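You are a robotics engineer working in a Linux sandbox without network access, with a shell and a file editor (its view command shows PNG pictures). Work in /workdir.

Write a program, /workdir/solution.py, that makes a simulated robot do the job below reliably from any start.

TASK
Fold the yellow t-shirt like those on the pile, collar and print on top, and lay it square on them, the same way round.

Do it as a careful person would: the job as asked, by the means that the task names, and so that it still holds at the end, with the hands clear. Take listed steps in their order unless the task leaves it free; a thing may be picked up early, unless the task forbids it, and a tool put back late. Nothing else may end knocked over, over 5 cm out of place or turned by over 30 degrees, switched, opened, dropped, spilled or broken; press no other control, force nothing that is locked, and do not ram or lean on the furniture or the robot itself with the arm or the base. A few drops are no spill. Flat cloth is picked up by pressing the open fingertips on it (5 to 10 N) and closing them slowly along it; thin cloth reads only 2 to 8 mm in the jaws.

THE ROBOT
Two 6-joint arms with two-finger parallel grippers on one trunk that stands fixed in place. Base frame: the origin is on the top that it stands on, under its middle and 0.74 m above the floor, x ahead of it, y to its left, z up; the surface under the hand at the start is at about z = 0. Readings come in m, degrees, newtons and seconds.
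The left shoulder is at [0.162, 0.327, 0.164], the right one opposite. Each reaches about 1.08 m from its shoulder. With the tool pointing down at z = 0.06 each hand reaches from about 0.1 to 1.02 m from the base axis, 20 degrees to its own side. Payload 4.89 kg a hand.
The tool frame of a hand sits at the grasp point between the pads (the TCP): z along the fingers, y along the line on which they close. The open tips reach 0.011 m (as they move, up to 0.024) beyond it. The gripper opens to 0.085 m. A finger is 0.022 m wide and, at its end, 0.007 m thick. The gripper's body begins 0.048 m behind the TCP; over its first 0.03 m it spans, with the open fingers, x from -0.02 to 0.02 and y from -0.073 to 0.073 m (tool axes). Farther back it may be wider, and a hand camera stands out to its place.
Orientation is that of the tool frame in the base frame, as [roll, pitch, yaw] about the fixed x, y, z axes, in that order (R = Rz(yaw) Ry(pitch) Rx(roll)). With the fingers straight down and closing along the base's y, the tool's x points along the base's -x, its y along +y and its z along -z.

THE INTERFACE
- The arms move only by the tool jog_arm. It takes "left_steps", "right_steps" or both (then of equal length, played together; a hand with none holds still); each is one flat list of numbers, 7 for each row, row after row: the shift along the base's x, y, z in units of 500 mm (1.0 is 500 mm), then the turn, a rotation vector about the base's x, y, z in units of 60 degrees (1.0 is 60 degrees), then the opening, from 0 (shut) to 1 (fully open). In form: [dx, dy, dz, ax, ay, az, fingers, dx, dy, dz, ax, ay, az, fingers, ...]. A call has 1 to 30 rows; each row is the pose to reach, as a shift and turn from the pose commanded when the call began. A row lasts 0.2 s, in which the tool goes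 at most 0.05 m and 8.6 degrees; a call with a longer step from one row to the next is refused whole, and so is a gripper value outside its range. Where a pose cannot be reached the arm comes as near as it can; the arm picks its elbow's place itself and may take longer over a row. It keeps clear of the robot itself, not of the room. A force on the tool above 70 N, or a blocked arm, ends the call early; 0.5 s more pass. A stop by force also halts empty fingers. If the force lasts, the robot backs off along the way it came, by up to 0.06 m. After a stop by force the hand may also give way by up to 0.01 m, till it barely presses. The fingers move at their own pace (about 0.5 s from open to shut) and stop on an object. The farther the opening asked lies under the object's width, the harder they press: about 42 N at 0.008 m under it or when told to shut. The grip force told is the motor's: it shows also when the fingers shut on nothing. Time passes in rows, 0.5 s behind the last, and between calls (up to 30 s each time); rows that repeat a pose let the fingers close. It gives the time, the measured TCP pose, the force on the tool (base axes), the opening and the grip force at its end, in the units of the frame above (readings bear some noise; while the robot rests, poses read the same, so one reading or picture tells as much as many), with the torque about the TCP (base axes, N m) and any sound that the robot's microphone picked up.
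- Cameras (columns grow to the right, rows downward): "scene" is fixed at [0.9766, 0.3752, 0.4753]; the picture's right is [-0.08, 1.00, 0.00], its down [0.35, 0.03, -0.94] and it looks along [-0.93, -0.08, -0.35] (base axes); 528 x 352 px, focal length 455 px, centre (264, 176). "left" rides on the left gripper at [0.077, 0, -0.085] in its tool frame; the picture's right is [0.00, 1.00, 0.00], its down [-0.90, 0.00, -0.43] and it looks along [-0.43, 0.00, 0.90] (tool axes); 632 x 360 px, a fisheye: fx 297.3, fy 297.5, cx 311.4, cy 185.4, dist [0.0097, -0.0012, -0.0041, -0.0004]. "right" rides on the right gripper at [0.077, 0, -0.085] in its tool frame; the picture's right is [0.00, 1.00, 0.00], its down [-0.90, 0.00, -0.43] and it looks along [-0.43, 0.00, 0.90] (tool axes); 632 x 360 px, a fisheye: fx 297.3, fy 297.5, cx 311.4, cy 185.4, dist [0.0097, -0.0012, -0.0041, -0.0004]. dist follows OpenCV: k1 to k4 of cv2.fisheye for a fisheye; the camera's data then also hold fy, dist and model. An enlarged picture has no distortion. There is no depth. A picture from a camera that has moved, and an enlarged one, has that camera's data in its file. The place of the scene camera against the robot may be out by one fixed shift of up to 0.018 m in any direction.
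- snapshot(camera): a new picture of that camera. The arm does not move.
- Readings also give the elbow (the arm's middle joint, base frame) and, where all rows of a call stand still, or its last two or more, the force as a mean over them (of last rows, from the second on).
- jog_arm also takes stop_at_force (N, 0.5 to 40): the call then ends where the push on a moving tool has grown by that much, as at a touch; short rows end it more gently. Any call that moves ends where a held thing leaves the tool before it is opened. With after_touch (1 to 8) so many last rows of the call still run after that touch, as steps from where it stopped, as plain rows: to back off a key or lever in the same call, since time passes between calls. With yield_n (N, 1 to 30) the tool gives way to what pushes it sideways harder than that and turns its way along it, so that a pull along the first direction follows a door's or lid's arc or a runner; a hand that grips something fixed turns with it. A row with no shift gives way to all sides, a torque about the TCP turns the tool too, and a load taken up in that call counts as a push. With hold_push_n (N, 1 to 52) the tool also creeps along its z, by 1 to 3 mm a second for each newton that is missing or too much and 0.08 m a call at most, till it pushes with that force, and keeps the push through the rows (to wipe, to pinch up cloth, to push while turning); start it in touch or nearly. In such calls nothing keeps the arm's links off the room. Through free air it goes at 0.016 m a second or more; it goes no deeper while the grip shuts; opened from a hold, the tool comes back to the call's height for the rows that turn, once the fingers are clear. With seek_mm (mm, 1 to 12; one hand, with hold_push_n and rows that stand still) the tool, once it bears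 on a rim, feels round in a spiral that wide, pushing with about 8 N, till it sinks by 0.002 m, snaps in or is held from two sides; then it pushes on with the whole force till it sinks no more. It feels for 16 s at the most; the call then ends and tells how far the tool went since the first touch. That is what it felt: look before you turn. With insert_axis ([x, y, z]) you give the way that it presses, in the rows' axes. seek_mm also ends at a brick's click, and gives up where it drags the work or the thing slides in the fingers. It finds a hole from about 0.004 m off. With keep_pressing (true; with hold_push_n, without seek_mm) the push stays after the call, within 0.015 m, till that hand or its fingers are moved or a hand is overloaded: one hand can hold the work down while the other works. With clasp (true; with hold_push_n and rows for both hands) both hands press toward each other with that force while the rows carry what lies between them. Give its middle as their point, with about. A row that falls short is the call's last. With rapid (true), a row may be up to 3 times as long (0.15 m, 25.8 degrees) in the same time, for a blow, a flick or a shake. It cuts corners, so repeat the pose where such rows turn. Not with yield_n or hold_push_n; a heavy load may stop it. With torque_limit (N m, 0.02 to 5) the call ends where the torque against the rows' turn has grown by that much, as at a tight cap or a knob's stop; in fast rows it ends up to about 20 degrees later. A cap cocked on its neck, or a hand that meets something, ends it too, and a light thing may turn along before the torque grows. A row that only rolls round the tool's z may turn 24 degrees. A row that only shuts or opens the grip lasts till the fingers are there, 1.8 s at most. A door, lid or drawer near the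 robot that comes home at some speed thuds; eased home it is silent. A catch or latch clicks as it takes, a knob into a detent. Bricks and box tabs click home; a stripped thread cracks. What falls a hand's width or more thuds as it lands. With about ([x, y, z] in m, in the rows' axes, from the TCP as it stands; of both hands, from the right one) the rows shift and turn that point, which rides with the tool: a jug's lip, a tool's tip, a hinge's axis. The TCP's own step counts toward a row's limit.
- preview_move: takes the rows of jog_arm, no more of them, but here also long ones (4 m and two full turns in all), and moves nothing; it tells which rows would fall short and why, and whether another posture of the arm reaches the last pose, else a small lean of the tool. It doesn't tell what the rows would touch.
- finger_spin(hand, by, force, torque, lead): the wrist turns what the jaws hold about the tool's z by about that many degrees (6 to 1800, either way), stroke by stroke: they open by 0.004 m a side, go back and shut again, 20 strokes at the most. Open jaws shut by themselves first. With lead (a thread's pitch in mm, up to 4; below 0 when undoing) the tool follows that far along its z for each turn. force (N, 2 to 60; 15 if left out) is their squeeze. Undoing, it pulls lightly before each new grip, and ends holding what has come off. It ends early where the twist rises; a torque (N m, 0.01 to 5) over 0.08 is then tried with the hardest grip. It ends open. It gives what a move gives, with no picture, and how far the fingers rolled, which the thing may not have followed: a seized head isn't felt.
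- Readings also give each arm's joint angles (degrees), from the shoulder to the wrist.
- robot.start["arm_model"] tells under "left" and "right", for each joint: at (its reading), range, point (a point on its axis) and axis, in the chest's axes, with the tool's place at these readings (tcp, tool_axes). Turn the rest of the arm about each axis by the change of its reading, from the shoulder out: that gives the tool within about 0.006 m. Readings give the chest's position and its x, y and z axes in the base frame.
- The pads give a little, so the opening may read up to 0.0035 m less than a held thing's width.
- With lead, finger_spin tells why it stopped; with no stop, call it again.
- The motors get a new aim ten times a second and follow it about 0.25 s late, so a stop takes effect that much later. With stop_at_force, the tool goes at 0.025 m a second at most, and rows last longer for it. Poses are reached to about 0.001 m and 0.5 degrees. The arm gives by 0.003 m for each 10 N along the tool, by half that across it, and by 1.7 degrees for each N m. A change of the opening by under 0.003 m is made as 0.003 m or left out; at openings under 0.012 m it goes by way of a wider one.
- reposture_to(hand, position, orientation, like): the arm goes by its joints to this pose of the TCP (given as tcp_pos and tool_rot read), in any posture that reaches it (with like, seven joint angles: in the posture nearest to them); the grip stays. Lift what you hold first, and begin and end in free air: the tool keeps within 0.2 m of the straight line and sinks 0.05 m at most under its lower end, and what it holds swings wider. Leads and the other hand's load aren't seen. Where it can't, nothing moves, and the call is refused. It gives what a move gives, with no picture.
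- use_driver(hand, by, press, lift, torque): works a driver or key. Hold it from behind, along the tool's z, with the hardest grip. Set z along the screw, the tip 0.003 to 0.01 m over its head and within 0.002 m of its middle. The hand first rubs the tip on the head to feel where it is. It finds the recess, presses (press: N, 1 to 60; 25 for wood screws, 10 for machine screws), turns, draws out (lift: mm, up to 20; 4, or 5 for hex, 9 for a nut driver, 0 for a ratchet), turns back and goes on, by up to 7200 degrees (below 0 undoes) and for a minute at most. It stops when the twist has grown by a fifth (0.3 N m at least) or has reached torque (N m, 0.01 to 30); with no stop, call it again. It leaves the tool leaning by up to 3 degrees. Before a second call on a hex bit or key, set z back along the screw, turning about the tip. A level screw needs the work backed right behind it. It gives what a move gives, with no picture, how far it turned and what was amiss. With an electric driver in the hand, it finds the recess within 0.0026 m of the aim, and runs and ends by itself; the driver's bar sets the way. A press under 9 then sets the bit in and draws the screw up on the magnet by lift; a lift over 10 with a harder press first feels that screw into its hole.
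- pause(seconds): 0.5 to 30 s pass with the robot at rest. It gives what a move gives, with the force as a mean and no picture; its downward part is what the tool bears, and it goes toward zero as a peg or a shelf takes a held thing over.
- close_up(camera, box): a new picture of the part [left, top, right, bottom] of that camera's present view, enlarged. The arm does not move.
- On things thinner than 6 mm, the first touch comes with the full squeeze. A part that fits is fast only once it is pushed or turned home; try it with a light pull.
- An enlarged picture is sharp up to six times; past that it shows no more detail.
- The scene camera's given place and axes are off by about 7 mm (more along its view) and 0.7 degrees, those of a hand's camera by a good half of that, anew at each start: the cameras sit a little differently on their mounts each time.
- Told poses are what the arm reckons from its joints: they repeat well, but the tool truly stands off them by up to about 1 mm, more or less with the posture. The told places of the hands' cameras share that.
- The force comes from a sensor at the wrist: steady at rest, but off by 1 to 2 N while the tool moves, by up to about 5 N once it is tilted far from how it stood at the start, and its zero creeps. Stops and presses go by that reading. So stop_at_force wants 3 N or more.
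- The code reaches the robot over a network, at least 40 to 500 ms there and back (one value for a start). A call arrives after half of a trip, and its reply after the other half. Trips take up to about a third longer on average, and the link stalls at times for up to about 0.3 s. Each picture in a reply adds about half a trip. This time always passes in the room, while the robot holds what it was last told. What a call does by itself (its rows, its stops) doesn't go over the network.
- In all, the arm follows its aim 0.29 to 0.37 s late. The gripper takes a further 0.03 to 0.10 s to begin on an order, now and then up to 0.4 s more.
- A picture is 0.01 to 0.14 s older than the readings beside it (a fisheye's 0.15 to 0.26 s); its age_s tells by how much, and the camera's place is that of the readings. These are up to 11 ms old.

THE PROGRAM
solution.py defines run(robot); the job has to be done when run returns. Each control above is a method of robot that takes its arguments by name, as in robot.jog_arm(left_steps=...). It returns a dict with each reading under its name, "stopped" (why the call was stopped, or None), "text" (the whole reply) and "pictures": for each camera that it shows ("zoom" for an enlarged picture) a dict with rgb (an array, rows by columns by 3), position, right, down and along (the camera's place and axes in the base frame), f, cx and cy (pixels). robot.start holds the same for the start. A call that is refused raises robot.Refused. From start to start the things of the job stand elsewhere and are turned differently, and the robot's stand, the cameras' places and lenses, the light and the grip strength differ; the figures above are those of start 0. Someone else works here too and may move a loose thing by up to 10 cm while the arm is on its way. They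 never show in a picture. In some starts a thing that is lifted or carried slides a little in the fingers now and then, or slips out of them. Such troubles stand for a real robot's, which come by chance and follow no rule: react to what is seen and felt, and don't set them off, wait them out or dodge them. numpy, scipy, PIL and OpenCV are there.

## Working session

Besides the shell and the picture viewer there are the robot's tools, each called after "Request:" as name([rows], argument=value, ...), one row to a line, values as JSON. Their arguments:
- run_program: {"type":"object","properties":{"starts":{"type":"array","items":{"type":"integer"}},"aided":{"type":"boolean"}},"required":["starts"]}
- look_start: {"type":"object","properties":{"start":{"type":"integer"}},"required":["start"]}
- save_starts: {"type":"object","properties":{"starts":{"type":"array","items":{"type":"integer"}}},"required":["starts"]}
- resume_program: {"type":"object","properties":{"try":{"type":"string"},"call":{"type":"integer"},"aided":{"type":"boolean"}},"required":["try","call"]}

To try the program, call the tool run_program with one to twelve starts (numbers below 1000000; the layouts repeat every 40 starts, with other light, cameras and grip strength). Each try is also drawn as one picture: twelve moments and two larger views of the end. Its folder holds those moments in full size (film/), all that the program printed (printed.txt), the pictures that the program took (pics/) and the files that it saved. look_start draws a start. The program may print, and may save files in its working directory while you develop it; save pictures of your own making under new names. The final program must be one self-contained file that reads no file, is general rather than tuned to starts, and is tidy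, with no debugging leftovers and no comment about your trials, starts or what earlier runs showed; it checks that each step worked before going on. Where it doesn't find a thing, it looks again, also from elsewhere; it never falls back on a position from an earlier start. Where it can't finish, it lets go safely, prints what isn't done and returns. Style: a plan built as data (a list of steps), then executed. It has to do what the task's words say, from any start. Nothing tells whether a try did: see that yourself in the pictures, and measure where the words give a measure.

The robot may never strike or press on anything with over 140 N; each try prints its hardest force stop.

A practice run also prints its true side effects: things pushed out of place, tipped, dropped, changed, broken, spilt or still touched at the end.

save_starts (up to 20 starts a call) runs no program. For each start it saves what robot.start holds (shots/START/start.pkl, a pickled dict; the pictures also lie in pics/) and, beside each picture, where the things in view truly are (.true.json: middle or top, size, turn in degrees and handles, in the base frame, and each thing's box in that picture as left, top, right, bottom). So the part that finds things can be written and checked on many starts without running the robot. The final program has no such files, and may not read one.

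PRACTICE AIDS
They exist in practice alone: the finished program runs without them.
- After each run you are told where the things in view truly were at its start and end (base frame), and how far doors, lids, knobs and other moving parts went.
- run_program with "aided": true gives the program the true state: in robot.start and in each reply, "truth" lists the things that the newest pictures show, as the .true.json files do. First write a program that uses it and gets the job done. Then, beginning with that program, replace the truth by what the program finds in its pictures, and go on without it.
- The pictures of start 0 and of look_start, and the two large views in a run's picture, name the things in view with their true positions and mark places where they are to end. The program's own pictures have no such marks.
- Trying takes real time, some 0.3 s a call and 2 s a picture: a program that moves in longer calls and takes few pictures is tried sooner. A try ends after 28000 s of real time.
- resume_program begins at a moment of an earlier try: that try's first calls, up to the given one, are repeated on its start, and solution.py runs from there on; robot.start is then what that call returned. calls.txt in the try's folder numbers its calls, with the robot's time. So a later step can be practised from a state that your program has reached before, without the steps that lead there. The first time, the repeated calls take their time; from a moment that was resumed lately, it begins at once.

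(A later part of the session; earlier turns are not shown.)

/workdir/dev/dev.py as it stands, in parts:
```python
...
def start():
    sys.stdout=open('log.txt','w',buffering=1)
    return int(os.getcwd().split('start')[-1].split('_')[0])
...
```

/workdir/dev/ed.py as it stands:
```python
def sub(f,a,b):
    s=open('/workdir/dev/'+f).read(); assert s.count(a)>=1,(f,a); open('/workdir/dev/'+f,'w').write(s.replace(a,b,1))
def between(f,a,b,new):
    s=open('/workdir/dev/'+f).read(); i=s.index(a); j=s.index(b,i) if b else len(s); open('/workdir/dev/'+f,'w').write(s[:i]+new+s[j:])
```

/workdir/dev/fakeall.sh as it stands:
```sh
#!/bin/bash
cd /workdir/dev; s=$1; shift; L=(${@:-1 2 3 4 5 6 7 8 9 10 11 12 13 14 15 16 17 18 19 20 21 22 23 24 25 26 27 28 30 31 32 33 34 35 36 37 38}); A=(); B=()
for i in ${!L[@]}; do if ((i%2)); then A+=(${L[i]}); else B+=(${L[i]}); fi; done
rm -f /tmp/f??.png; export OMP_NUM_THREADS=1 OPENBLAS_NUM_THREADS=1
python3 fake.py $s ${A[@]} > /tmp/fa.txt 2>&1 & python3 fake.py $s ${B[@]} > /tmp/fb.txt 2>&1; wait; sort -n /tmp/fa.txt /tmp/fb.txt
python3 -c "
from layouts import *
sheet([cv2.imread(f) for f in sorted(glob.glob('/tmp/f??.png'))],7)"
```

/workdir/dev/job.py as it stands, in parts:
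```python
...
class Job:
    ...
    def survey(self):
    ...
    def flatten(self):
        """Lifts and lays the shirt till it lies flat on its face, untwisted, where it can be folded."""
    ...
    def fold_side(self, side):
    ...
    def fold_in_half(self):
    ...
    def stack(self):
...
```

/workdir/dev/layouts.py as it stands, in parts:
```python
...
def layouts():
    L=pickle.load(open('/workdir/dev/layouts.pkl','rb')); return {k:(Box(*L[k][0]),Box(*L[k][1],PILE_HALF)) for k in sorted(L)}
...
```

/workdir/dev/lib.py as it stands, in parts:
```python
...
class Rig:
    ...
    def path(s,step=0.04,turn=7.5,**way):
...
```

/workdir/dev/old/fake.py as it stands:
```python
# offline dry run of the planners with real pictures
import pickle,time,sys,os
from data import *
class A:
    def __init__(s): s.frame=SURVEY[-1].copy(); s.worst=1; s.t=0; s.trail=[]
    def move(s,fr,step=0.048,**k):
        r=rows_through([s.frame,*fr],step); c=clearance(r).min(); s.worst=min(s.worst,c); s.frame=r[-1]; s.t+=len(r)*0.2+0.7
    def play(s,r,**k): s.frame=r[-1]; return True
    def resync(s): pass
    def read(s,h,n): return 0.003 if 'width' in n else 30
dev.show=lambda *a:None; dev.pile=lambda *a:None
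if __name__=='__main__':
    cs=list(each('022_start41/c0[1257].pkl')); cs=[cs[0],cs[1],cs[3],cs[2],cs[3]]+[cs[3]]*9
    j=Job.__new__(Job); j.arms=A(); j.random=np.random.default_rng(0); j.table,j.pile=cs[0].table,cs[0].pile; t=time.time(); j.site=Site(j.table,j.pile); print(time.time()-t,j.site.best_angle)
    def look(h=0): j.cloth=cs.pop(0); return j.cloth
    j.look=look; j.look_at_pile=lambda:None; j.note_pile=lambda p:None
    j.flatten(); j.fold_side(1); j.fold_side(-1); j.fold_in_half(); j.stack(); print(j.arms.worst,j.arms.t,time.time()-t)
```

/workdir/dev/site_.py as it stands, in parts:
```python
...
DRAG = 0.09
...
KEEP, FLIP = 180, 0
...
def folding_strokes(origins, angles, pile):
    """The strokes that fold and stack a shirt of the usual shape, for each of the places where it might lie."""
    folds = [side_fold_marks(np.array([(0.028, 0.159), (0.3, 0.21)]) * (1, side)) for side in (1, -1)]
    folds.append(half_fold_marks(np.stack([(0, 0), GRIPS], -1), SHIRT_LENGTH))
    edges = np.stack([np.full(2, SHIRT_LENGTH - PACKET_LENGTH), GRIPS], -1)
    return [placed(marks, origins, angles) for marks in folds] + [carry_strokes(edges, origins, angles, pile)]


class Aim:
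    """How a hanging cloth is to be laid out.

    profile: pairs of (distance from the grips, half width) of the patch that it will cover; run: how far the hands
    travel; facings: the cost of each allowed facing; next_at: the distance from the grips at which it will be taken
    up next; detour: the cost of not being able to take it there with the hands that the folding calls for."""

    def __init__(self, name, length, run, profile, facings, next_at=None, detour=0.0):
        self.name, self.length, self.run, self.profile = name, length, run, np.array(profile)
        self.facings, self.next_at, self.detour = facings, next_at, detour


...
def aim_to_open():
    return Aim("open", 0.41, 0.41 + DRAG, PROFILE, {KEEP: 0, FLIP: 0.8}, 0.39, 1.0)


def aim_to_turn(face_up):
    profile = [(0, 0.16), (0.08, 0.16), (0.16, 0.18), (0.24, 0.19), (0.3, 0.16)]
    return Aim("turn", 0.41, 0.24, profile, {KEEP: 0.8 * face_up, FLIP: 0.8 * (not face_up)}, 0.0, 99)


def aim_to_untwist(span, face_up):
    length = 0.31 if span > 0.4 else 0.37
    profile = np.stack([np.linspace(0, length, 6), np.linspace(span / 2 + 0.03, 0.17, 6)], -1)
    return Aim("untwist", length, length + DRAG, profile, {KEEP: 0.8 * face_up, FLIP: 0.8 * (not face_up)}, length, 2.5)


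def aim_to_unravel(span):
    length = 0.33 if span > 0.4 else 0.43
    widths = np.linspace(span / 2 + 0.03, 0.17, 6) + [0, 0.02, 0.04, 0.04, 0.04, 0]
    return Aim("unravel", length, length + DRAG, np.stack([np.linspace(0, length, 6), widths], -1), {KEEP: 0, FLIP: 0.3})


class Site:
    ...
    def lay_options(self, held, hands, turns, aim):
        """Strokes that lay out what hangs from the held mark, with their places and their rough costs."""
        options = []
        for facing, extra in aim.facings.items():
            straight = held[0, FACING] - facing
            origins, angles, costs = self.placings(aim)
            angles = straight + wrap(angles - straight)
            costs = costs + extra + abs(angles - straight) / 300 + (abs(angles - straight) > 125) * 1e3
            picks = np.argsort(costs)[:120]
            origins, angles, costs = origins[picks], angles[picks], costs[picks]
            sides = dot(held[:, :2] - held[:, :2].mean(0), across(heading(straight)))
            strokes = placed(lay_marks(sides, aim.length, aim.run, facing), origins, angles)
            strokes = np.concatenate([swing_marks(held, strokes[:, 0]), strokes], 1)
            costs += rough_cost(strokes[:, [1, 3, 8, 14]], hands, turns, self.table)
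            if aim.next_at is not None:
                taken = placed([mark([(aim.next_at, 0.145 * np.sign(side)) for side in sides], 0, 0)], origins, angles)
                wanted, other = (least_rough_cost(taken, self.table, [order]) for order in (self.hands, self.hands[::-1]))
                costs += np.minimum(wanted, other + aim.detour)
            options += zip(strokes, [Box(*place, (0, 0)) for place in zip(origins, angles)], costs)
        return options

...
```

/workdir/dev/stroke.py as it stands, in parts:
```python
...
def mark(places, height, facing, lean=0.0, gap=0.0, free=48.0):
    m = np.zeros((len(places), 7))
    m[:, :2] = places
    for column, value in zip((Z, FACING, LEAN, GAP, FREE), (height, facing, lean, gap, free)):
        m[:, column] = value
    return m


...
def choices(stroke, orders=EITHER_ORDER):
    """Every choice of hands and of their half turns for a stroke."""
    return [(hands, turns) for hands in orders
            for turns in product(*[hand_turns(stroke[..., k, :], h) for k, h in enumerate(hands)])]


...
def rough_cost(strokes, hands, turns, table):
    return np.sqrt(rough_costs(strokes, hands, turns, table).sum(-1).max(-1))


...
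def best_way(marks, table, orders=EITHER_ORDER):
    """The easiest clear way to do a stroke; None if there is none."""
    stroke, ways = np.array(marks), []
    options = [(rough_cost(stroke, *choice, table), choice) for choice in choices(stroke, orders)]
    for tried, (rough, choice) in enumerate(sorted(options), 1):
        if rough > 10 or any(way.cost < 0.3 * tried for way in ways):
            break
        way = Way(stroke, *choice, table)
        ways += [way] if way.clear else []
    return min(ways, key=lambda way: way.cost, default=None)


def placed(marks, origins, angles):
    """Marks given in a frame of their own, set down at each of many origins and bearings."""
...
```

```bash
cd /workdir/dev; cat > driver_full.py <<'E'
import sys,os,traceback; sys.path.insert(0,'/workdir/dev')
from job import *
def run(robot):
    k=dev.start()
    try:
        j=Job(robot); j.survey(); j.flatten(); j.fold_side(1); j.fold_side(-1); j.fold_in_half(); j.stack()
    except Exception: traceback.print_exc(file=sys.stdout)
E
cat > t14.py <<'E'
from layouts import *
import sys,time
import site_
L=layouts()
for k in map(int,sys.argv[1:]):
    tb,pile=L[k]
    class S(Site):
        def folding_ways(s,o,a):
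            st=folding_strokes(o[None],np.array([a]),s.pile); w=[best_way(x[0],s.table) for x in st]
            print('   ',o,a,[x and (round(float(x.cost),1),x.hands) for x in w], 'rough carry',[round(float(rough_cost(st[3][0],*c,tb)),1) for c in choices(st[3][0])])
            return list(takewhile(bool,w))
    t=time.time()
    try:
        s=S(tb,pile); print(k,'hands',s.hands,s.known['fold',0.16],time.time()-t,'pile',pile.centre,pile.angle)
    except Setback as e: print(k,e,'pile',pile.centre,pile.angle)
E
export OMP_NUM_THREADS=1 OPENBLAS_NUM_THREADS=1; python3 t14.py 1 7 > /tmp/a.txt & python3 t14.py 2 > /tmp/b.txt; wait; cat /tmp/a.txt /tmp/b.txt; python3 layouts.py
```

```text
    [ 0.14 -0.01] -7.5 [(0.0, (1, 0)), (0.0, (0, 1)), (0.2, (1, 0)), (0.3, (1, 0))] rough carry [12.3, 12.3, 13.2, 13.2, 4.9, 4.9, 4.8, 4.9]
    [ 0.23  -0.235] 45.0 [(0.0, (1, 0)), (0.1, (1, 0)), (0.1, (1, 0)), (0.3, (1, 0))] rough carry [12.3, 12.3, 13.2, 13.2, 4.9, 4.9, 4.8, 4.9]
    [ 0.17 -0.07] 15.0 [(0.0, (0, 1)), (0.0, (0, 1)), (0.2, (1, 0)), (0.3, (1, 0))] rough carry [12.3, 12.3, 13.2, 13.2, 4.9, 4.9, 4.8, 4.9]
    [0.17  0.005] -22.5 [(0.0, (0, 1)), (0.1, (1, 0)), (0.1, (1, 0)), (0.3, (1, 0))] rough carry [12.3, 12.3, 13.2, 13.2, 4.9, 4.9, 4.8, 4.9]
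1 hands (0, 1) (array([[ 0.14 , -0.01 ],
       [ 0.17 ,  0.005],
       [ 0.17 , -0.07 ],
       [ 0.23 , -0.235]]), array([ -7.5, -22.5,  15. ,  45. ]), array([0.685, 0.969, 0.671, 0.823])) 8.05385136604309 pile [0.33  0.318] -146.20513451771922
    [ 0.14 -0.01] -15.0 [(0.0, (1, 0)), (0.2, (1, 0)), (0.1, (1, 0)), None] rough carry [18.0, 18.0, 18.0, 18.0, 11.8, 11.8, 11.8, 11.8]
    [ 0.245 -0.265] 37.5 [(0.0, (1, 0)), (0.0, (1, 0)), (0.2, (1, 0)), None] rough carry [18.0, 18.0, 18.0, 18.0, 11.8, 11.8, 11.8, 11.8]
    [ 0.215 -0.1  ] 7.5 [(0.0, (0, 1)), (0.0, (0, 1)), (0.2, (1, 0)), None] rough carry [18.0, 18.0, 18.0, 18.0, 11.8, 11.8, 11.8, 11.8]
    [ 0.23 -0.19] 22.5 [(0.0, (0, 1)), (0.1, (0, 1)), (0.2, (1, 0)), None] rough carry [18.0, 18.0, 18.0, 18.0, 11.8, 11.8, 11.8, 11.8]
    [0.2   0.035] -30.0 [(0.0, (0, 1)), (0.0, (0, 1)), (0.1, (1, 0)), None] rough carry [18.0, 18.0, 18.0, 18.0, 11.8, 11.8, 11.8, 11.8]
    [ 0.395 -0.34 ] 82.5 [(0.1, (1, 0)), (0.0, (1, 0)), (0.4, (0, 1)), None] rough carry [18.0, 18.0, 18.0, 18.0, 11.8, 11.8, 11.8, 11.8]
    [ 0.275 -0.325] 52.5 [(0.1, (1, 0)), (0.1, (1, 0)), None, None] rough carry [18.0, 18.0, 18.0, 18.0, 11.8, 11.8, 11.8, 11.8]
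    [ 0.14  -0.085] 0.0 [(0.0, (0, 1)), (0.2, (0, 1)), (0.2, (1, 0)), None] rough carry [18.0, 18.0, 18.0, 18.0, 11.8, 11.8, 11.8, 11.8]
    [ 0.47 -0.4 ] 97.5 [(0.1, (1, 0)), (0.0, (1, 0)), (0.2, (0, 1)), None] rough carry [18.0, 18.0, 18.0, 18.0, 11.8, 13.9, 11.8, 14.1]
    [ 0.2   -0.025] -7.5 [(0.0, (0, 1)), (0.0, (0, 1)), (0.1, (1, 0)), None] rough carry [18.0, 18.0, 18.0, 18.0, 11.8, 11.8, 11.8, 11.8]
    [0.17 0.05] -22.5 [(0.0, (0, 1)), (0.0, (0, 1)), (0.1, (1, 0)), None] rough carry [18.0, 18.0, 18.0, 18.0, 11.8, 11.8, 11.8, 11.8]
    [ 0.23  -0.235] 30.0 [(0.0, (1, 0)), (0.0, (1, 0)), (0.4, (1, 0)), None] rough carry [18.0, 18.0, 18.0, 18.0, 11.8, 11.8, 11.8, 11.8]
    [ 0.2  -0.16] 15.0 [(0.0, (0, 1)), (0.1, (0, 1)), (0.3, (1, 0)), None] rough carry [18.0, 18.0, 18.0, 18.0, 11.8, 11.8, 11.8, 11.8]
    [ 0.215 -0.295] 67.5 [(0.2, (1, 0)), (0.1, (1, 0)), None, None] rough carry [18.0, 18.0, 18.0, 18.0, 11.8, 11.8, 11.8, 11.8]
7 there is no room on the table to fold the shirt pile [0.479 0.31 ] -148.43648256831852
    [-0.1    0.065] -30.0 [None, None, None, None] rough carry [8.3, 6.8, 8.3, 6.8, 5.4, 5.5, 3.7, 3.8]
2 there is no room on the table to fold the shirt pile [0.424 0.145] 143.32632915152072
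```

View /workdir/dev/v.png

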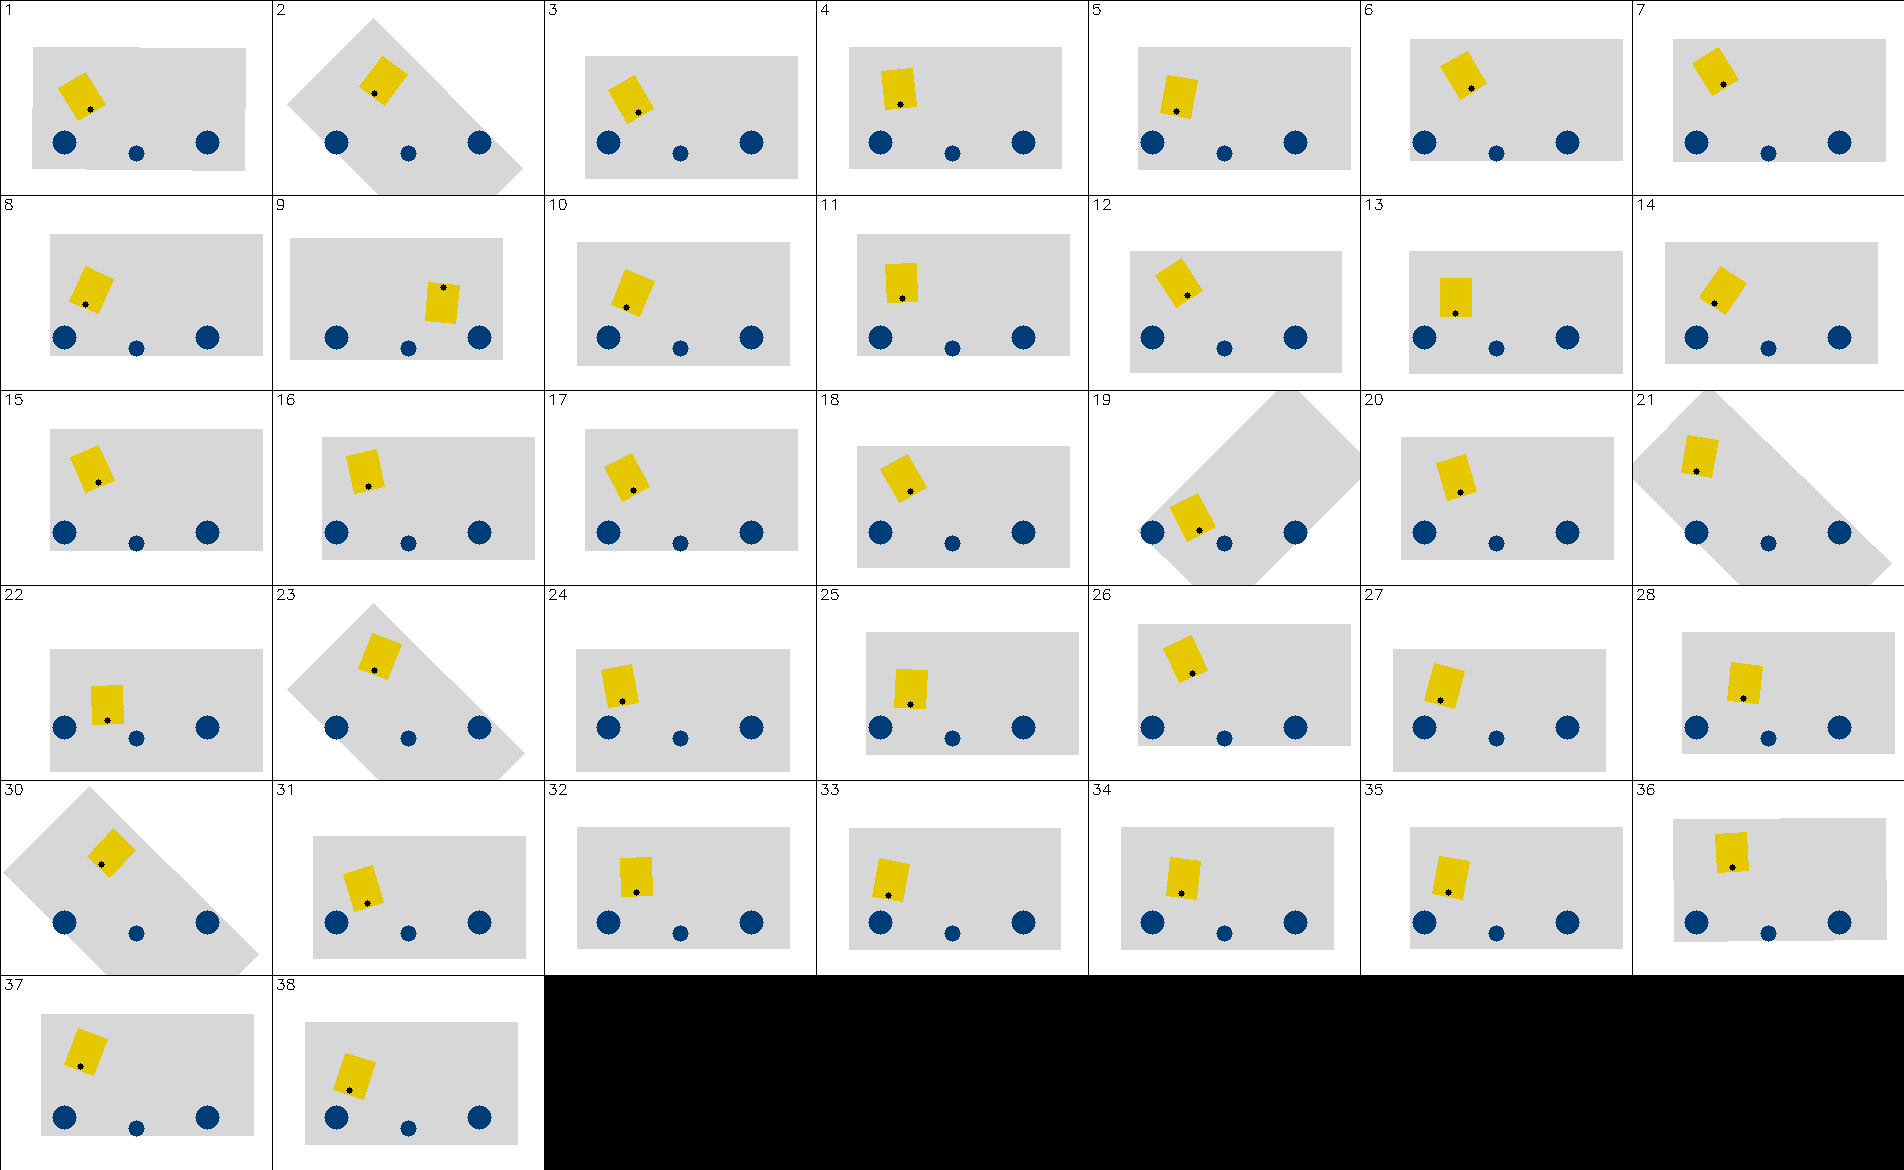

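```bash
cd /workdir/dev; export OMP_NUM_THREADS=1 OPENBLAS_NUM_THREADS=1; python3 - <<'E'
from ed import *
sub('stroke.py',"if rough > 10 or any(way.cost < 0.3 * tried for way in ways):","if rough > 13 or any(way.cost < 0.3 * tried for way in ways):")
E
cat > t15.py <<'E'
from fake import *
k=int(sys.argv[1]); tb,pile=layouts()[k]
class FF(F):
    def way_to_lift(s,g,a,w):
        r=Job.way_to_lift(s,g,a,w); print('  try',a(0.3).name,g.edges.round(2).tolist(),'up',s.up,'worst',w,r and (r.hands,r.cost)); return r
j=FF(tb,pile,int(sys.argv[2])+k); print(j.site.hands,j.site.least_cost)
try: j.flatten()
except Setback as e: print(e)
E
python3 t15.py 1 0 2>&1 | head -60
```

```text
(0, 1) 0.6159021247331835
hems [(np.float64(0.19), np.float64(0.24), np.float64(0.247)), (np.float64(0.21), np.float64(0.24), np.float64(0.217))] False
  try unravel [[0.42, -0.25], [0.29, -0.02]] up False worst inf ((1, 0), np.float64(0.0))
lay unravel (1, 0) span 0.252 [ 0.095 -0.04 ] -15.0 flip True cost 0.84 pick 0.0 way 0.203
hems [(np.float64(0.82), np.float64(0.86), np.float64(0.283)), (np.float64(0.65), np.float64(0.68), np.float64(0.271))] False
  try open [[0.32, -0.32], [0.52, -0.13]] up False worst inf ((1, 0), np.float64(0.09946840348170269))
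lay open (1, 0) span 0.289 [ 0.575 -0.085] -180.0 flip False cost 1.128 pick 0.099 way 0.549
hems [(np.float64(0.96), np.float64(1.46), np.float64(0.316)), (np.float64(0.67), np.float64(0.67), np.float64(0.302))] False
  try untwist [[0.19, -0.23], [0.18, 0.03]] up False worst inf ((1, 0), np.float64(0.22823819897388908))
lay untwist (1, 0) span 0.279 [ 0.14  -0.025] -7.5 flip False cost 0.743 pick 0.228 way 0.133
hems [(np.float64(0.79), np.float64(0.88), np.float64(0.315)), (np.float64(0.75), np.float64(0.73), np.float64(0.259))] False
  try fold [[0.48, -0.2], [0.51, 0.07]] up False worst 3.6159021247331835 None
  try turn [[0.48, -0.2], [0.51, 0.07]] up False worst inf ((1, 0), np.float64(0.0))
lay turn (1, 0) span 0.288 [ 0.41 -0.16] 112.5 flip False cost 0.228 pick 0.0 way 0.0
hems [(np.float64(0.62), np.float64(1.3), np.float64(0.313)), (np.float64(0.71), np.float64(0.66), np.float64(0.216))] False
  try fold [[0.28, -0.2], [0.54, -0.1]] up False worst 5.615902124733184 ((0, 1), np.float64(0.0))
lay fold (0, 1) span 0.288 [ 0.17 -0.07] 15.0 flip False cost 1.417 pick 0.0 way 0.608
hems [(np.float64(0.97), np.float64(1.46), np.float64(0.315)), (np.float64(0.67), np.float64(0.67), np.float64(0.302))] False
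```

```bash
cd /workdir/dev; export OMP_NUM_THREADS=1 OPENBLAS_NUM_THREADS=1; for s in 1 2; do python3 t15.py 1 $s 2>&1 | grep -v hems | head -24 > /tmp/o$s.txt & done; wait; cat /tmp/o1.txt /tmp/o2.txt
```

```text
(0, 1) 0.6159021247331835
  try unravel [[0.42, -0.25], [0.29, -0.02]] up False worst inf ((1, 0), np.float64(0.0))
lay unravel (1, 0) span 0.252 [ 0.095 -0.04 ] -15.0 flip True cost 0.84 pick 0.0 way 0.203
  try open [[0.15, -0.27], [0.08, 0.0]] up True worst inf None
  try unravel [[0.42, -0.25], [0.08, 0.0]] up True worst inf None
  try unravel [[0.15, -0.27], [0.33, 0.11]] up True worst inf None
  try unravel [[0.42, -0.25], [0.08, 0.0]] up True worst inf None
  try unravel [[0.15, -0.27], [0.33, 0.11]] up True worst inf None
  try unravel [[0.33, 0.11], [0.14, -0.25]] up True worst inf ((0, 1), np.float64(0.4045182342023027))
lay unravel (0, 1) span 0.411 [ 0.245 -0.265] 52.5 flip False cost 0.796 pick 0.405 way 0.394
  try open [[0.46, -0.3], [0.18, -0.25]] up True worst inf ((0, 1), np.float64(0.477652181808927))
lay open (0, 1) span 0.289 [ 0.575 -0.085] -180.0 flip False cost 1.165 pick 0.478 way 0.621
  try untwist [[0.18, 0.03], [0.19, -0.23]] up True worst inf ((0, 1), np.float64(0.21157772932507846))
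lay untwist (0, 1) span 0.279 [ 0.545 -0.025] -180.0 flip True cost 0.802 pick 0.212 way 0.584
  try fold [[0.19, 0.11], [0.19, -0.17]] up False worst 3.6159021247331835 ((0, 1), np.float64(0.05689295822728922))
lay fold (0, 1) span 0.288 [ 0.14 -0.01] -7.5 flip False cost 1.112 pick 0.057 way 0.165
(0, 1) 0.6159021247331835
  try unravel [[0.42, -0.25], [0.29, -0.02]] up False worst inf ((1, 0), np.float64(0.0))
lay unravel (1, 0) span 0.252 [ 0.095 -0.04 ] -15.0 flip True cost 0.84 pick 0.0 way 0.203
  try open [[0.07, 0.0], [0.16, -0.27]] up False worst inf None
  try open [[0.31, 0.13], [0.07, 0.0]] up False worst inf None
  try unravel [[0.16, -0.27], [0.31, 0.13]] up False worst inf ((1, 0), np.float64(0.7085897512594035))
lay unravel (1, 0) span 0.42 [ 0.215 -0.04 ] -37.5 flip False cost 0.738 pick 0.709 way 0.338
  try open [[0.14, -0.14], [0.34, 0.06]] up True worst inf ((1, 0), np.float64(0.09460500655142991))
lay open (1, 0) span 0.288 [ 0.11  -0.025] -7.5 flip False cost 0.752 pick 0.095 way 0.146
  try untwist [[0.47, -0.21], [0.51, 0.04]] up True worst inf ((1, 0), np.float64(0.0))
lay untwist (1, 0) span 0.274 [ 0.14  -0.025] -7.5 flip True cost 0.718 pick 0.0 way 0.084
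  try fold [[0.46, -0.22], [0.51, 0.05]] up False worst 3.6159021247331835 None
  try turn [[0.46, -0.22], [0.51, 0.05]] up False worst inf ((1, 0), np.float64(0.0))
lay turn (1, 0) span 0.288 [ 0.41 -0.16] 112.5 flip False cost 0.228 pick 0.0 way 0.0
  try fold [[0.29, -0.23], [0.53, -0.08]] up False worst 5.615902124733184 ((0, 1), np.float64(0.147331510352002))
lay fold (0, 1) span 0.288 [ 0.17 -0.07] 15.0 flip False cost 1.417 pick 0.147 way 0.608
```

```bash
cd /workdir/dev; python3 - <<'E'
from ed import *
sub('site_.py',"next_at: the distance from the grips at which it will be taken\n    up next;","next_at: the distances from the grips at which it may be taken\n    up next;")
sub('site_.py',"next_at=None, detour=0.0","next_at=(), detour=0.0")
sub('site_.py',"{KEEP: 0, FLIP: 0.8}, 0.39, 1.0)","{KEEP: 0, FLIP: 0.8}, [0.39], 1.0)")
sub('site_.py',"(not face_up)}, 0.0, 99)","(not face_up)}, [0.0], 99)")
sub('site_.py',"(not face_up)}, length, 2.5)","(not face_up)}, [length], 2.5)")
sub('site_.py',"""    return Aim("unravel", length, length + DRAG, np.stack([np.linspace(0, length, 6), widths], -1), {KEEP: 0, FLIP: 0.3})""",
"""    profile = np.stack([np.linspace(0, length, 6), widths], -1)
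    return Aim("unravel", length, length + DRAG, profile, {KEEP: 0, FLIP: 0.3}, [0.0, length])""")
sub('site_.py',"""            if aim.next_at is not None:
                taken = placed([mark([(aim.next_at, 0.145""","""            for along in aim.next_at:
                taken = placed([mark([(along, 0.145""")
sub('site_.py',"costs += np.minimum(wanted, other + aim.detour)","costs += np.minimum(wanted, other + aim.detour) / len(aim.next_at)")
E
timeout 575 bash fakeall.sh 3 2>&1 | cut -c1-230
```

```text
(no output)
```

```bash
sleep 100; pgrep -a python; sort -n /tmp/fa.txt /tmp/fb.txt | cut -c1-230
```

```text
1 ok unrF-15 ope-180 untF-180 fol-8 least 0.6 room 0.009 over 0.081 t 136 cpu 7/20 lay [0.9, 1.2, 0.8, 1.1] fold [0.0, 0.1, 0.1, 0.3]
2 there is no room on the table to fold the shirt
3 ok unrF-15 opeF-15 unt98 fol-8 least 0.8 room 0.011 over 0.042 t 138 cpu 10/23 lay [1.2, 1.3, 1.2, 1.2] fold [0.0, 0.1, 0.4, 0.2]
4 ok unrF-15 ope-180 untF-180 fol0 least 0.3 room 0.012 over 0.064 t 132 cpu 8/21 lay [0.9, 1.0, 0.7, 0.9] fold [0.0, 0.0, 0.3, 0.2]
5 ok unr-15 ope-15 unt120 fol-22 least 0.5 room 0.009 over 0.039 t 146 cpu 7/20 lay [0.8, 0.5, 0.9, 1.2] fold [0.0, 0.3, 0.1, 0.1]
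6 ok unr165 ope-8 unt165 fol-8 least 1.0 room 0.010 over 0.048 t 138 cpu 13/26 lay [1.1, 1.2, 1.0, 2.1] fold [0.0, 0.4, 0.2, 0.2]
7 ok unr158 ope158 untF158 fol0 least 1.0 room 0.011 over 0.044 t 131 cpu 9/22 lay [0.7, 0.6, 0.6, 1.6] fold [0.0, 0.0, 0.2, 0.7]
8 ok unr158 ope-8 untF-15 tur-120 fol-8 least 0.2 room 0.014 over 0.036 t 157 cpu 6/21 lay [0.8, 0.9, 0.8, 0.3, 1.0] fold [0.0, 0.0, 0.2, 0.1]
9 ok unr-180 ope-38 untF15 fol-172 least 1.2 room 0.015 over 0.041 t 137 cpu 11/27 lay [1.1, 1.2, 0.9, 2.0] fold [0.0, 0.1, 0.3, 0.7]
10 ok unr-15 ope-180 untF150 fol-30 least 0.5 room 0.006 over 0.044 t 142 cpu 9/21 lay [0.8, 1.2, 0.9, 1.3] fold [0.0, 0.1, 0.1, 0.1]
11 ok unr158 ope-15 unt-180 fol8 least 0.3 room 0.005 over 0.037 t 134 cpu 6/19 lay [0.6, 0.5, 0.5, 0.9] fold [0.0, 0.0, 0.1, 0.1]
12 ok unrF-15 ope-15 untF-15 tur-112 fol-15 least 1.2 room 0.003 over 0.060 t 157 cpu 10/27 lay [1.4, 0.8, 0.8, 0.3, 1.6] fold [0.0, 0.4, 0.3, 0.3]
13 ok unrF-22 opeF-22 unt-180 fol-22 least 0.8 room 0.010 over 0.070 t 138 cpu 10/23 lay [1.4, 1.4, 1.4, 1.3] fold [0.0, 0.4, 0.1, 0.1]
14 ok unr0 ope-15 untF-15 tur-120 fol-22 least 0.6 room 0.008 over 0.069 t 164 cpu 12/30 lay [1.1, 0.9, 0.8, 0.3, 1.2] fold [0.0, 0.3, 0.1, 0.1]
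15 ok unr158 ope165 untF135 fol0 least 0.6 room 0.014 over 0.038 t 136 cpu 9/23 lay [0.8, 1.1, 0.9, 1.4] fold [0.0, 0.2, 0.2, 0.3]
16 ok unr-22 ope-15 untF-15 tur-120 fol-15 least 0.8 room 0.004 over 0.037 t 163 cpu 10/29 lay [1.3, 0.9, 0.8, 0.3, 1.4] fold [0.0, 0.4, 0.1, 0.3]
17 ok unr-180 ope-135 unt158 fol8 least 0.5 room 0.011 over 0.026 t 137 cpu 8/22 lay [0.9, 0.9, 0.5, 1.2] fold [0.0, 0.0, 0.1, 0.3]
18 ok unrF-8 ope-15 untF-15 tur-105 fol-8 least 1.2 room 0.003 over 0.048 t 155 cpu 10/26 lay [1.4, 0.8, 0.8, 0.3, 1.7] fold [0.0, 0.1, 0.2, 0.5]
19 ok unr142 ope142 unt-22 tur172 tur172 tur172 fol105 least 2.3 room 0.006 over 0.022 t 196 cpu 20/48 lay [1.3, 1.4, 1.0, 1.0, 1.0, 1.0, 11.4] fold [0.1, 0.5, 0.4, 1.5]
20 ok unr0 ope-22 untF-15 tur-112 fol0 least 0.8 room 0.005 over 0.041 t 162 cpu 10/29 lay [1.3, 1.0, 0.9, 0.3, 1.7] fold [0.0, 0.3, 0.2, 0.2]
21 ok unr-52 ope-105 unt8 tur-128 fol-52 least 1.6 room -0.019 over 0.165 t 168 cpu 16/38 lay [2.1, 1.0, 1.5, 0.5, 3.6] fold [0.0, 0.0, 1.7, 0.2]
22 ok unrF-22 opeF-22 untF-22 folF-22 fol-22 least 2.9 room 0.002 over 0.037 t 159 cpu 23/44 lay [5.2, 2.0, 2.2, 4.6, 4.5] fold [0.0, 0.6, 0.6, 0.5]
23 ok unr-180 ope-15 unt-120 tur158 fol-75 least 5.2 room 0.002 over 0.151 t 172 cpu 36/67 lay [5.7, 5.1, 3.5, 1.4, 10.5] fold [0.1, 0.1, 1.8, 1.1]
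24 ok unrF0 unrF-15 unr0 ope0 untF0 fol-90 least 2.0 room 0.009 over 0.026 t 178 cpu 10/41 lay [1.8, 2.3, 0.8, 1.2, 0.0, 4.0] fold [0.0, 0.0, 0.7, 0.4]
25 ok unrF-15 unr52 ope-15 unt-180 fol-15 least 0.7 room 0.004 over 0.100 t 165 cpu 8/31 lay [1.1, 1.0, 0.6, 1.0, 1.1] fold [0.0, 0.2, 0.2, 0.1]
26 ok unr158 ope-22 untF-22 tur-120 fol-22 least 0.7 room 0.004 over 0.032 t 159 cpu 10/26 lay [1.0, 0.9, 0.9, 0.3, 2.0] fold [0.0, 0.2, 0.1, 0.2]
27 ok unrF-15 opeF-22 untF-8 tur-105 fol-90 least 2.1 room 0.010 over 0.028 t 158 cpu 11/25 lay [2.6, 1.5, 0.2, 0.4, 6.1] fold [0.0, 0.0, 0.3, 0.3]
28 ok unr142 ope158 untF172 fol-8 least 2.1 room 0.013 over 0.037 t 139 cpu 15/28 lay [3.6, 2.0, 1.9, 2.9] fold [0.0, 0.4, 0.4, 0.1]
30 ok unr-180 opeF-22 unt-128 tur150 fol-75 least 5.5 room 0.002 over 0.139 t 169 cpu 36/66 lay [5.7, 6.9, 4.0, 1.7, 10.8] fold [0.1, 0.1, 2.3, 1.0]
31 ok unrF-15 ope-15 unt98 fol-8 least 1.2 room 0.012 over 0.034 t 140 cpu 11/22 lay [1.2, 0.6, 1.2, 1.6] fold [0.0, 0.1, 0.3, 0.1]
32 ok unrF-15 ope-180 unt-8 tur-120 fol-15 least 0.6 room 0.009 over 0.061 t 156 cpu 8/25 lay [1.0, 1.2, 0.8, 0.3, 1.1] fold [0.0, 0.3, 0.2, 0.1]
33 ok unrF0 ope-8 untF0 fol-90 least 0.9 room 0.005 over 0.064 t 137 cpu 12/26 lay [0.8, 0.4, 0.0, 3.5] fold [0.0, 0.0, 0.2, 0.3]
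34 ok unrF-15 ope-180 unt-8 tur-120 fol-15 least 0.7 room 0.012 over 0.049 t 158 cpu 8/26 lay [1.1, 1.3, 0.8, 0.3, 1.1] fold [0.0, 0.3, 0.1, 0.1]
35 ok unrF-15 ope-15 unt120 fol-22 least 0.4 room 0.005 over 0.060 t 138 cpu 6/20 lay [1.1, 0.5, 0.9, 1.2] fold [0.0, 0.3, 0.1, 0.1]
36 ok unr-180 ope158 untF142 fol-8 least 0.8 room 0.012 over 0.038 t 137 cpu 9/25 lay [1.1, 1.2, 0.8, 1.5] fold [0.0, 0.3, 0.1, 0.3]
37 ok unr158 ope158 untF158 fol-30 least 0.3 room 0.014 over 0.040 t 136 cpu 7/20 lay [0.6, 0.6, 0.5, 1.2] fold [0.0, 0.1, 0.1, 0.2]
```

```bash
cd /workdir; pkill -f fake.py; cp dev/driver_full.py solution.py; cat > dev/logs.sh <<'E'
#!/bin/bash
python3 /workdir/dev/logs.py "$@"
E
cat > dev/logs.py <<'E'
import sys,glob,re
r=sys.argv[1]; ks=sys.argv[2:] or sorted((d.split('start')[-1] for d in glob.glob(f'/workdir/runs/{r}_*')),key=lambda s:int(s.split('_')[0]))
for k in ks:
    out=[]
    for l in open(f'/workdir/runs/{r}_start{k}/log.txt'):
        l=l.rstrip().replace('np.float64',''); w=l.split()
        if not w or l.startswith('  ') or w[0] in('survey','side','half','Traceback','site'): continue
        if w[0]=='LOOK': out.append(f'|{w[1]}'); t=w[3]
        elif w[0]=='hems': n=re.findall(r'-?\d+\.\d+',l); out.append('/'.join(n[:3])+('up' if w[-1]=='True' else ''))
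        elif w[0]=='lay': m=re.search(r'span (\S+) \[.*\] (\S+) flip (\w+) cost (\S+)',l); out.append(f"{w[1][:3]}{'F' if m[3]=='True' else ''}{float(m[2]):.0f} s{float(m[1]):.2f} c{float(m[4]):.1f}")
        elif w[0]=='fold': out.append(f'f{float(w[1]):.1f}')
        elif w[0]=='PILE': out.append(f'|P{w[1]}')
        else: out.append(l[:160]+';')
    print(f'== {k}:',*out,'t',t if out else '')
E
```

```text
(no output)
```

Request:
run_program(starts=[481,483,484,485,486,487,488,489,490,492,494,502], aided=true)

```text
start 481: the program ran to its end; ended at 406 s after 157 calls; force stops 0; side effects: none; picture: runs/026_start481/film.png
truly, at the start (base frame, m): yellow painting t-shirt middle [0.43, 0.046, 0.026], its own corners (two of the hem, then the upper outer ends) [[0.412, 0.041, 0.001], [0.474, 0.016, 0.001], [0.514, 0.001, 0.005], [0.333, 0.064, 0.001]], the middle of its top edge [0.501, -0.044, 0.001], 24% lying open; folded yellow t-shirt middle [0.329, 0.319, 0.031], turned 122.0 degrees; folded yellow t-shirt middle [0.327, 0.331, 0.01], turned 119.0 degrees
truly, at the end (base frame, m): yellow painting t-shirt middle [0.266, -0.007, 0.007], its own corners (two of the hem, then the upper outer ends) [[0.352, 0.229, 0.014], [0.511, -0.019, 0.003], [0.281, -0.255, 0.014], [0.227, 0.144, 0.01]], the middle of its top edge [0.199, -0.114, 0.013], 74% lying open; folded yellow t-shirt middle [0.329, 0.319, 0.031], turned 122.0 degrees; folded yellow t-shirt middle [0.327, 0.331, 0.01], turned 119.0 degrees

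start 483: the program ran to its end; ended at 334 s after 133 calls; force stops 1, the hardest at 70 N; side effects: none; picture: runs/026_start483/film.png
truly, at the start (base frame, m): yellow painting t-shirt middle [0.335, -0.006, 0.026], its own corners (two of the hem, then the upper outer ends) [[0.317, -0.001, 0.001], [0.354, -0.056, 0.001], [0.378, -0.091, 0.005], [0.264, 0.063, 0.001]], the middle of its top edge [0.343, -0.121, 0.001], 24% lying open; folded yellow t-shirt middle [0.314, 0.291, 0.031], turned 122.0 degrees; folded yellow t-shirt middle [0.311, 0.302, 0.01], turned 119.0 degrees
truly, at the end (base frame, m): yellow painting t-shirt middle [0.34, 0.307, 0.057], its own corners (two of the hem, then the upper outer ends) [[0.298, 0.213, 0.047], [0.263, 0.34, 0.043], [0.303, 0.328, 0.059], [0.345, 0.282, 0.046]], the middle of its top edge [0.222, 0.26, 0.043], 29% lying open

start 484: the program ran to its end; ended at 246 s after 94 calls; force stops 0; side effects: none; picture: runs/026_start484/film.png
truly, at the start (base frame, m): yellow painting t-shirt middle [0.406, 0.05, 0.026], its own corners (two of the hem, then the upper outer ends) [[0.387, 0.047, 0.001], [0.444, 0.013, 0.001], [0.481, -0.009, 0.005], [0.313, 0.083, 0.001]], the middle of its top edge [0.461, -0.051, 0.001], 24% lying open; folded yellow t-shirt middle [0.374, 0.312, 0.031], turned 94.0 degrees; folded yellow t-shirt middle [0.372, 0.318, 0.01], turned 91.0 degrees
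truly, at the end (base frame, m): yellow painting t-shirt middle [0.416, 0.313, 0.057], its own corners (two of the hem, then the upper outer ends) [[0.354, 0.255, 0.043], [0.334, 0.353, 0.046], [0.4, 0.339, 0.054], [0.431, 0.288, 0.046]], the middle of its top edge [0.286, 0.289, 0.043], 28% lying open

start 485: the program ran to its end; ended at 471 s after 170 calls; force stops 0; side effects: none; picture: runs/026_start485/film.png
truly, at the start (base frame, m): yellow painting t-shirt middle [0.386, -0.103, 0.026], its own corners (two of the hem, then the upper outer ends) [[0.368, -0.107, 0.001], [0.428, -0.135, 0.001], [0.467, -0.153, 0.005], [0.29, -0.08, 0.001]], the middle of its top edge [0.452, -0.197, 0.001], 24% lying open; folded yellow t-shirt middle [0.329, 0.267, 0.031], turned 82.0 degrees; folded yellow t-shirt middle [0.332, 0.281, 0.01], turned 79.0 degrees
truly, at the end (base frame, m): yellow painting t-shirt middle [0.298, -0.109, 0.005], its own corners (two of the hem, then the upper outer ends) [[0.185, 0.126, 0.019], [0.472, 0.083, 0.002], [0.525, -0.242, 0.006], [0.117, -0.156, 0.009]], the middle of its top edge [0.272, -0.298, 0.002], 91% lying open; folded yellow t-shirt middle [0.329, 0.267, 0.031], turned 82.0 degrees; folded yellow t-shirt middle [0.332, 0.281, 0.01], turned 79.0 degrees

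start 486: the program ran to its end; ended at 232 s after 94 calls; force stops 0; side effects: none; picture: runs/026_start486/film.png
truly, at the start (base frame, m): yellow painting t-shirt middle [0.41, -0.099, 0.026], its own corners (two of the hem, then the upper outer ends) [[0.391, -0.099, 0.001], [0.444, -0.14, 0.001], [0.478, -0.165, 0.005], [0.321, -0.056, 0.001]], the middle of its top edge [0.454, -0.205, 0.001], 24% lying open; folded yellow t-shirt middle [0.455, 0.191, 0.031], turned 120.0 degrees; folded yellow t-shirt middle [0.453, 0.202, 0.01], turned 118.0 degrees
truly, at the end (base frame, m): yellow painting t-shirt middle [0.489, 0.21, 0.056], its own corners (two of the hem, then the upper outer ends) [[0.455, 0.111, 0.043], [0.4, 0.223, 0.047], [0.457, 0.235, 0.051], [0.502, 0.182, 0.046]], the middle of its top edge [0.371, 0.151, 0.043], 29% lying open

start 487: the program ran to its end; ended at 466 s after 175 calls; force stops 0; side effects: none; picture: runs/026_start487/film.png
truly, at the start (base frame, m): yellow painting t-shirt middle [0.474, -0.008, 0.026], its own corners (two of the hem, then the upper outer ends) [[0.456, -0.001, 0.001], [0.49, -0.059, 0.001], [0.512, -0.094, 0.005], [0.407, 0.065, 0.001]], the middle of its top edge [0.475, -0.123, 0.001], 24% lying open; folded yellow t-shirt middle [0.477, 0.311, 0.031], turned 121.0 degrees; folded yellow t-shirt middle [0.475, 0.322, 0.01], turned 118.0 degrees
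truly, at the end (base frame, m): yellow painting t-shirt middle [0.406, -0.051, 0.011], its own corners (two of the hem, then the upper outer ends) [[0.511, 0.1, 0.015], [0.496, -0.204, 0.008], [0.375, -0.222, 0.001], [0.382, 0.093, 0.001]], the middle of its top edge [0.31, -0.064, 0.002], 49% lying open; folded yellow t-shirt middle [0.477, 0.311, 0.031], turned 121.0 degrees; folded yellow t-shirt middle [0.475, 0.322, 0.01], turned 118.0 degrees

start 488: the program ran to its end; ended at 214 s after 86 calls; force stops 0; side effects: none; picture: runs/026_start488/film.png
truly, at the start (base frame, m): yellow painting t-shirt middle [0.379, -0.089, 0.026], its own corners (two of the hem, then the upper outer ends) [[0.361, -0.093, 0.001], [0.421, -0.123, 0.001], [0.459, -0.141, 0.005], [0.284, -0.064, 0.001]], the middle of its top edge [0.442, -0.186, 0.001], 24% lying open; folded yellow t-shirt middle [0.339, 0.266, 0.031], turned 65.0 degrees; folded yellow t-shirt middle [0.345, 0.267, 0.01], turned 62.0 degrees
truly, at the end (base frame, m): yellow painting t-shirt middle [0.417, -0.166, 0.007], its own corners (two of the hem, then the upper outer ends) [[0.22, -0.321, 0.013], [0.201, -0.099, 0.016], [0.475, 0.015, 0.001], [0.496, -0.333, 0.001]], the middle of its top edge [0.612, -0.12, 0.002], 83% lying open; folded yellow t-shirt middle [0.339, 0.266, 0.031], turned 65.0 degrees; folded yellow t-shirt middle [0.345, 0.267, 0.01], turned 62.0 degrees

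start 489: the program ran to its end; ended at 229 s after 98 calls; force stops 0; side effects: none; picture: runs/026_start489/film.png
truly, at the start (base frame, m): yellow painting t-shirt middle [0.204, 0.06, 0.026], its own corners (two of the hem, then the upper outer ends) [[0.223, 0.06, 0.001], [0.171, 0.101, 0.001], [0.138, 0.127, 0.005], [0.292, 0.015, 0.001]], the middle of its top edge [0.163, 0.167, 0.001], 24% lying open; folded yellow t-shirt middle [0.267, -0.203, 0.031], turned -93.0 degrees; folded yellow t-shirt middle [0.265, -0.214, 0.01], turned -95.0 degrees
truly, at the end (base frame, m): yellow painting t-shirt middle [0.225, -0.205, 0.059], its own corners (two of the hem, then the upper outer ends) [[0.304, -0.15, 0.045], [0.29, -0.269, 0.043], [0.245, -0.274, 0.056], [0.225, -0.166, 0.049]], the middle of its top edge [0.351, -0.226, 0.043], 27% lying open

start 490: the program ran to its end; ended at 500 s after 171 calls; force stops 0; side effects: none; picture: runs/026_start490/film.png
truly, at the start (base frame, m): yellow painting t-shirt middle [0.395, -0.026, 0.026], its own corners (two of the hem, then the upper outer ends) [[0.377, -0.022, 0.001], [0.419, -0.074, 0.001], [0.447, -0.106, 0.005], [0.319, 0.036, 0.001]], the middle of its top edge [0.414, -0.14, 0.001], 24% lying open; folded yellow t-shirt middle [0.321, 0.283, 0.031], turned 66.0 degrees; folded yellow t-shirt middle [0.327, 0.285, 0.01], turned 63.0 degrees
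truly, at the end (base frame, m): yellow painting t-shirt middle [0.267, -0.116, 0.005], its own corners (two of the hem, then the upper outer ends) [[0.16, 0.118, 0.002], [0.367, 0.063, 0.002], [0.5, -0.24, 0.012], [0.083, -0.194, 0.001]], the middle of its top edge [0.249, -0.309, 0.002], 89% lying open; folded yellow t-shirt middle [0.321, 0.283, 0.031], turned 66.0 degrees; folded yellow t-shirt middle [0.327, 0.285, 0.01], turned 63.0 degrees

start 492: the program ran to its end; ended at 286 s after 122 calls; force stops 0; side effects: none; picture: runs/026_start492/film.png
truly, at the start (base frame, m): yellow painting t-shirt middle [0.347, 0.001, 0.026], its own corners (two of the hem, then the upper outer ends) [[0.328, 0.0, 0.001], [0.382, -0.04, 0.001], [0.416, -0.064, 0.005], [0.258, 0.043, 0.001]], the middle of its top edge [0.392, -0.105, 0.001], 24% lying open; folded yellow t-shirt middle [0.38, 0.265, 0.031], turned 123.0 degrees; folded yellow t-shirt middle [0.377, 0.276, 0.01], turned 120.0 degrees
truly, at the end (base frame, m): yellow painting t-shirt middle [0.401, 0.274, 0.057], its own corners (two of the hem, then the upper outer ends) [[0.39, 0.173, 0.044], [0.301, 0.29, 0.049], [0.365, 0.292, 0.048], [0.408, 0.177, 0.055]], the middle of its top edge [0.277, 0.222, 0.043], 30% lying open

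start 494: the program ran to its end; ended at 278 s after 106 calls; force stops 0; side effects: none; picture: runs/026_start494/film.png
truly, at the start (base frame, m): yellow painting t-shirt middle [0.403, 0.06, 0.026], its own corners (two of the hem, then the upper outer ends) [[0.384, 0.058, 0.001], [0.441, 0.022, 0.001], [0.477, 0.0, 0.005], [0.311, 0.095, 0.001]], the middle of its top edge [0.457, -0.042, 0.001], 24% lying open; folded yellow t-shirt middle [0.336, 0.268, 0.031], turned 58.0 degrees; folded yellow t-shirt middle [0.343, 0.27, 0.01], turned 56.0 degrees
truly, at the end (base frame, m): yellow painting t-shirt middle [0.36, 0.245, 0.059], its own corners (two of the hem, then the upper outer ends) [[0.257, 0.222, 0.046], [0.323, 0.325, 0.047], [0.354, 0.299, 0.055], [0.311, 0.232, 0.056]], the middle of its top edge [0.248, 0.303, 0.043], 28% lying open

start 502: the program ran to its end; ended at 470 s after 150 calls; force stops 0; side effects: none; picture: runs/026_start502/film.png
truly, at the start (base frame, m): yellow painting t-shirt middle [0.26, -0.055, 0.026], its own corners (two of the hem, then the upper outer ends) [[0.243, -0.048, 0.001], [0.272, -0.107, 0.001], [0.292, -0.145, 0.005], [0.199, 0.023, 0.001]], the middle of its top edge [0.252, -0.17, 0.001], 24% lying open; folded yellow t-shirt middle [0.195, 0.168, 0.031], turned 93.0 degrees; folded yellow t-shirt middle [0.195, 0.175, 0.01], turned 90.0 degrees
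truly, at the end (base frame, m): yellow painting t-shirt middle [0.295, -0.213, 0.004], its own corners (two of the hem, then the upper outer ends) [[0.452, -0.33, 0.002], [0.277, -0.462, 0.001], [0.044, -0.235, 0.01], [0.459, 0.004, 0.01]], the middle of its top edge [0.201, -0.049, 0.002], 91% lying open
```

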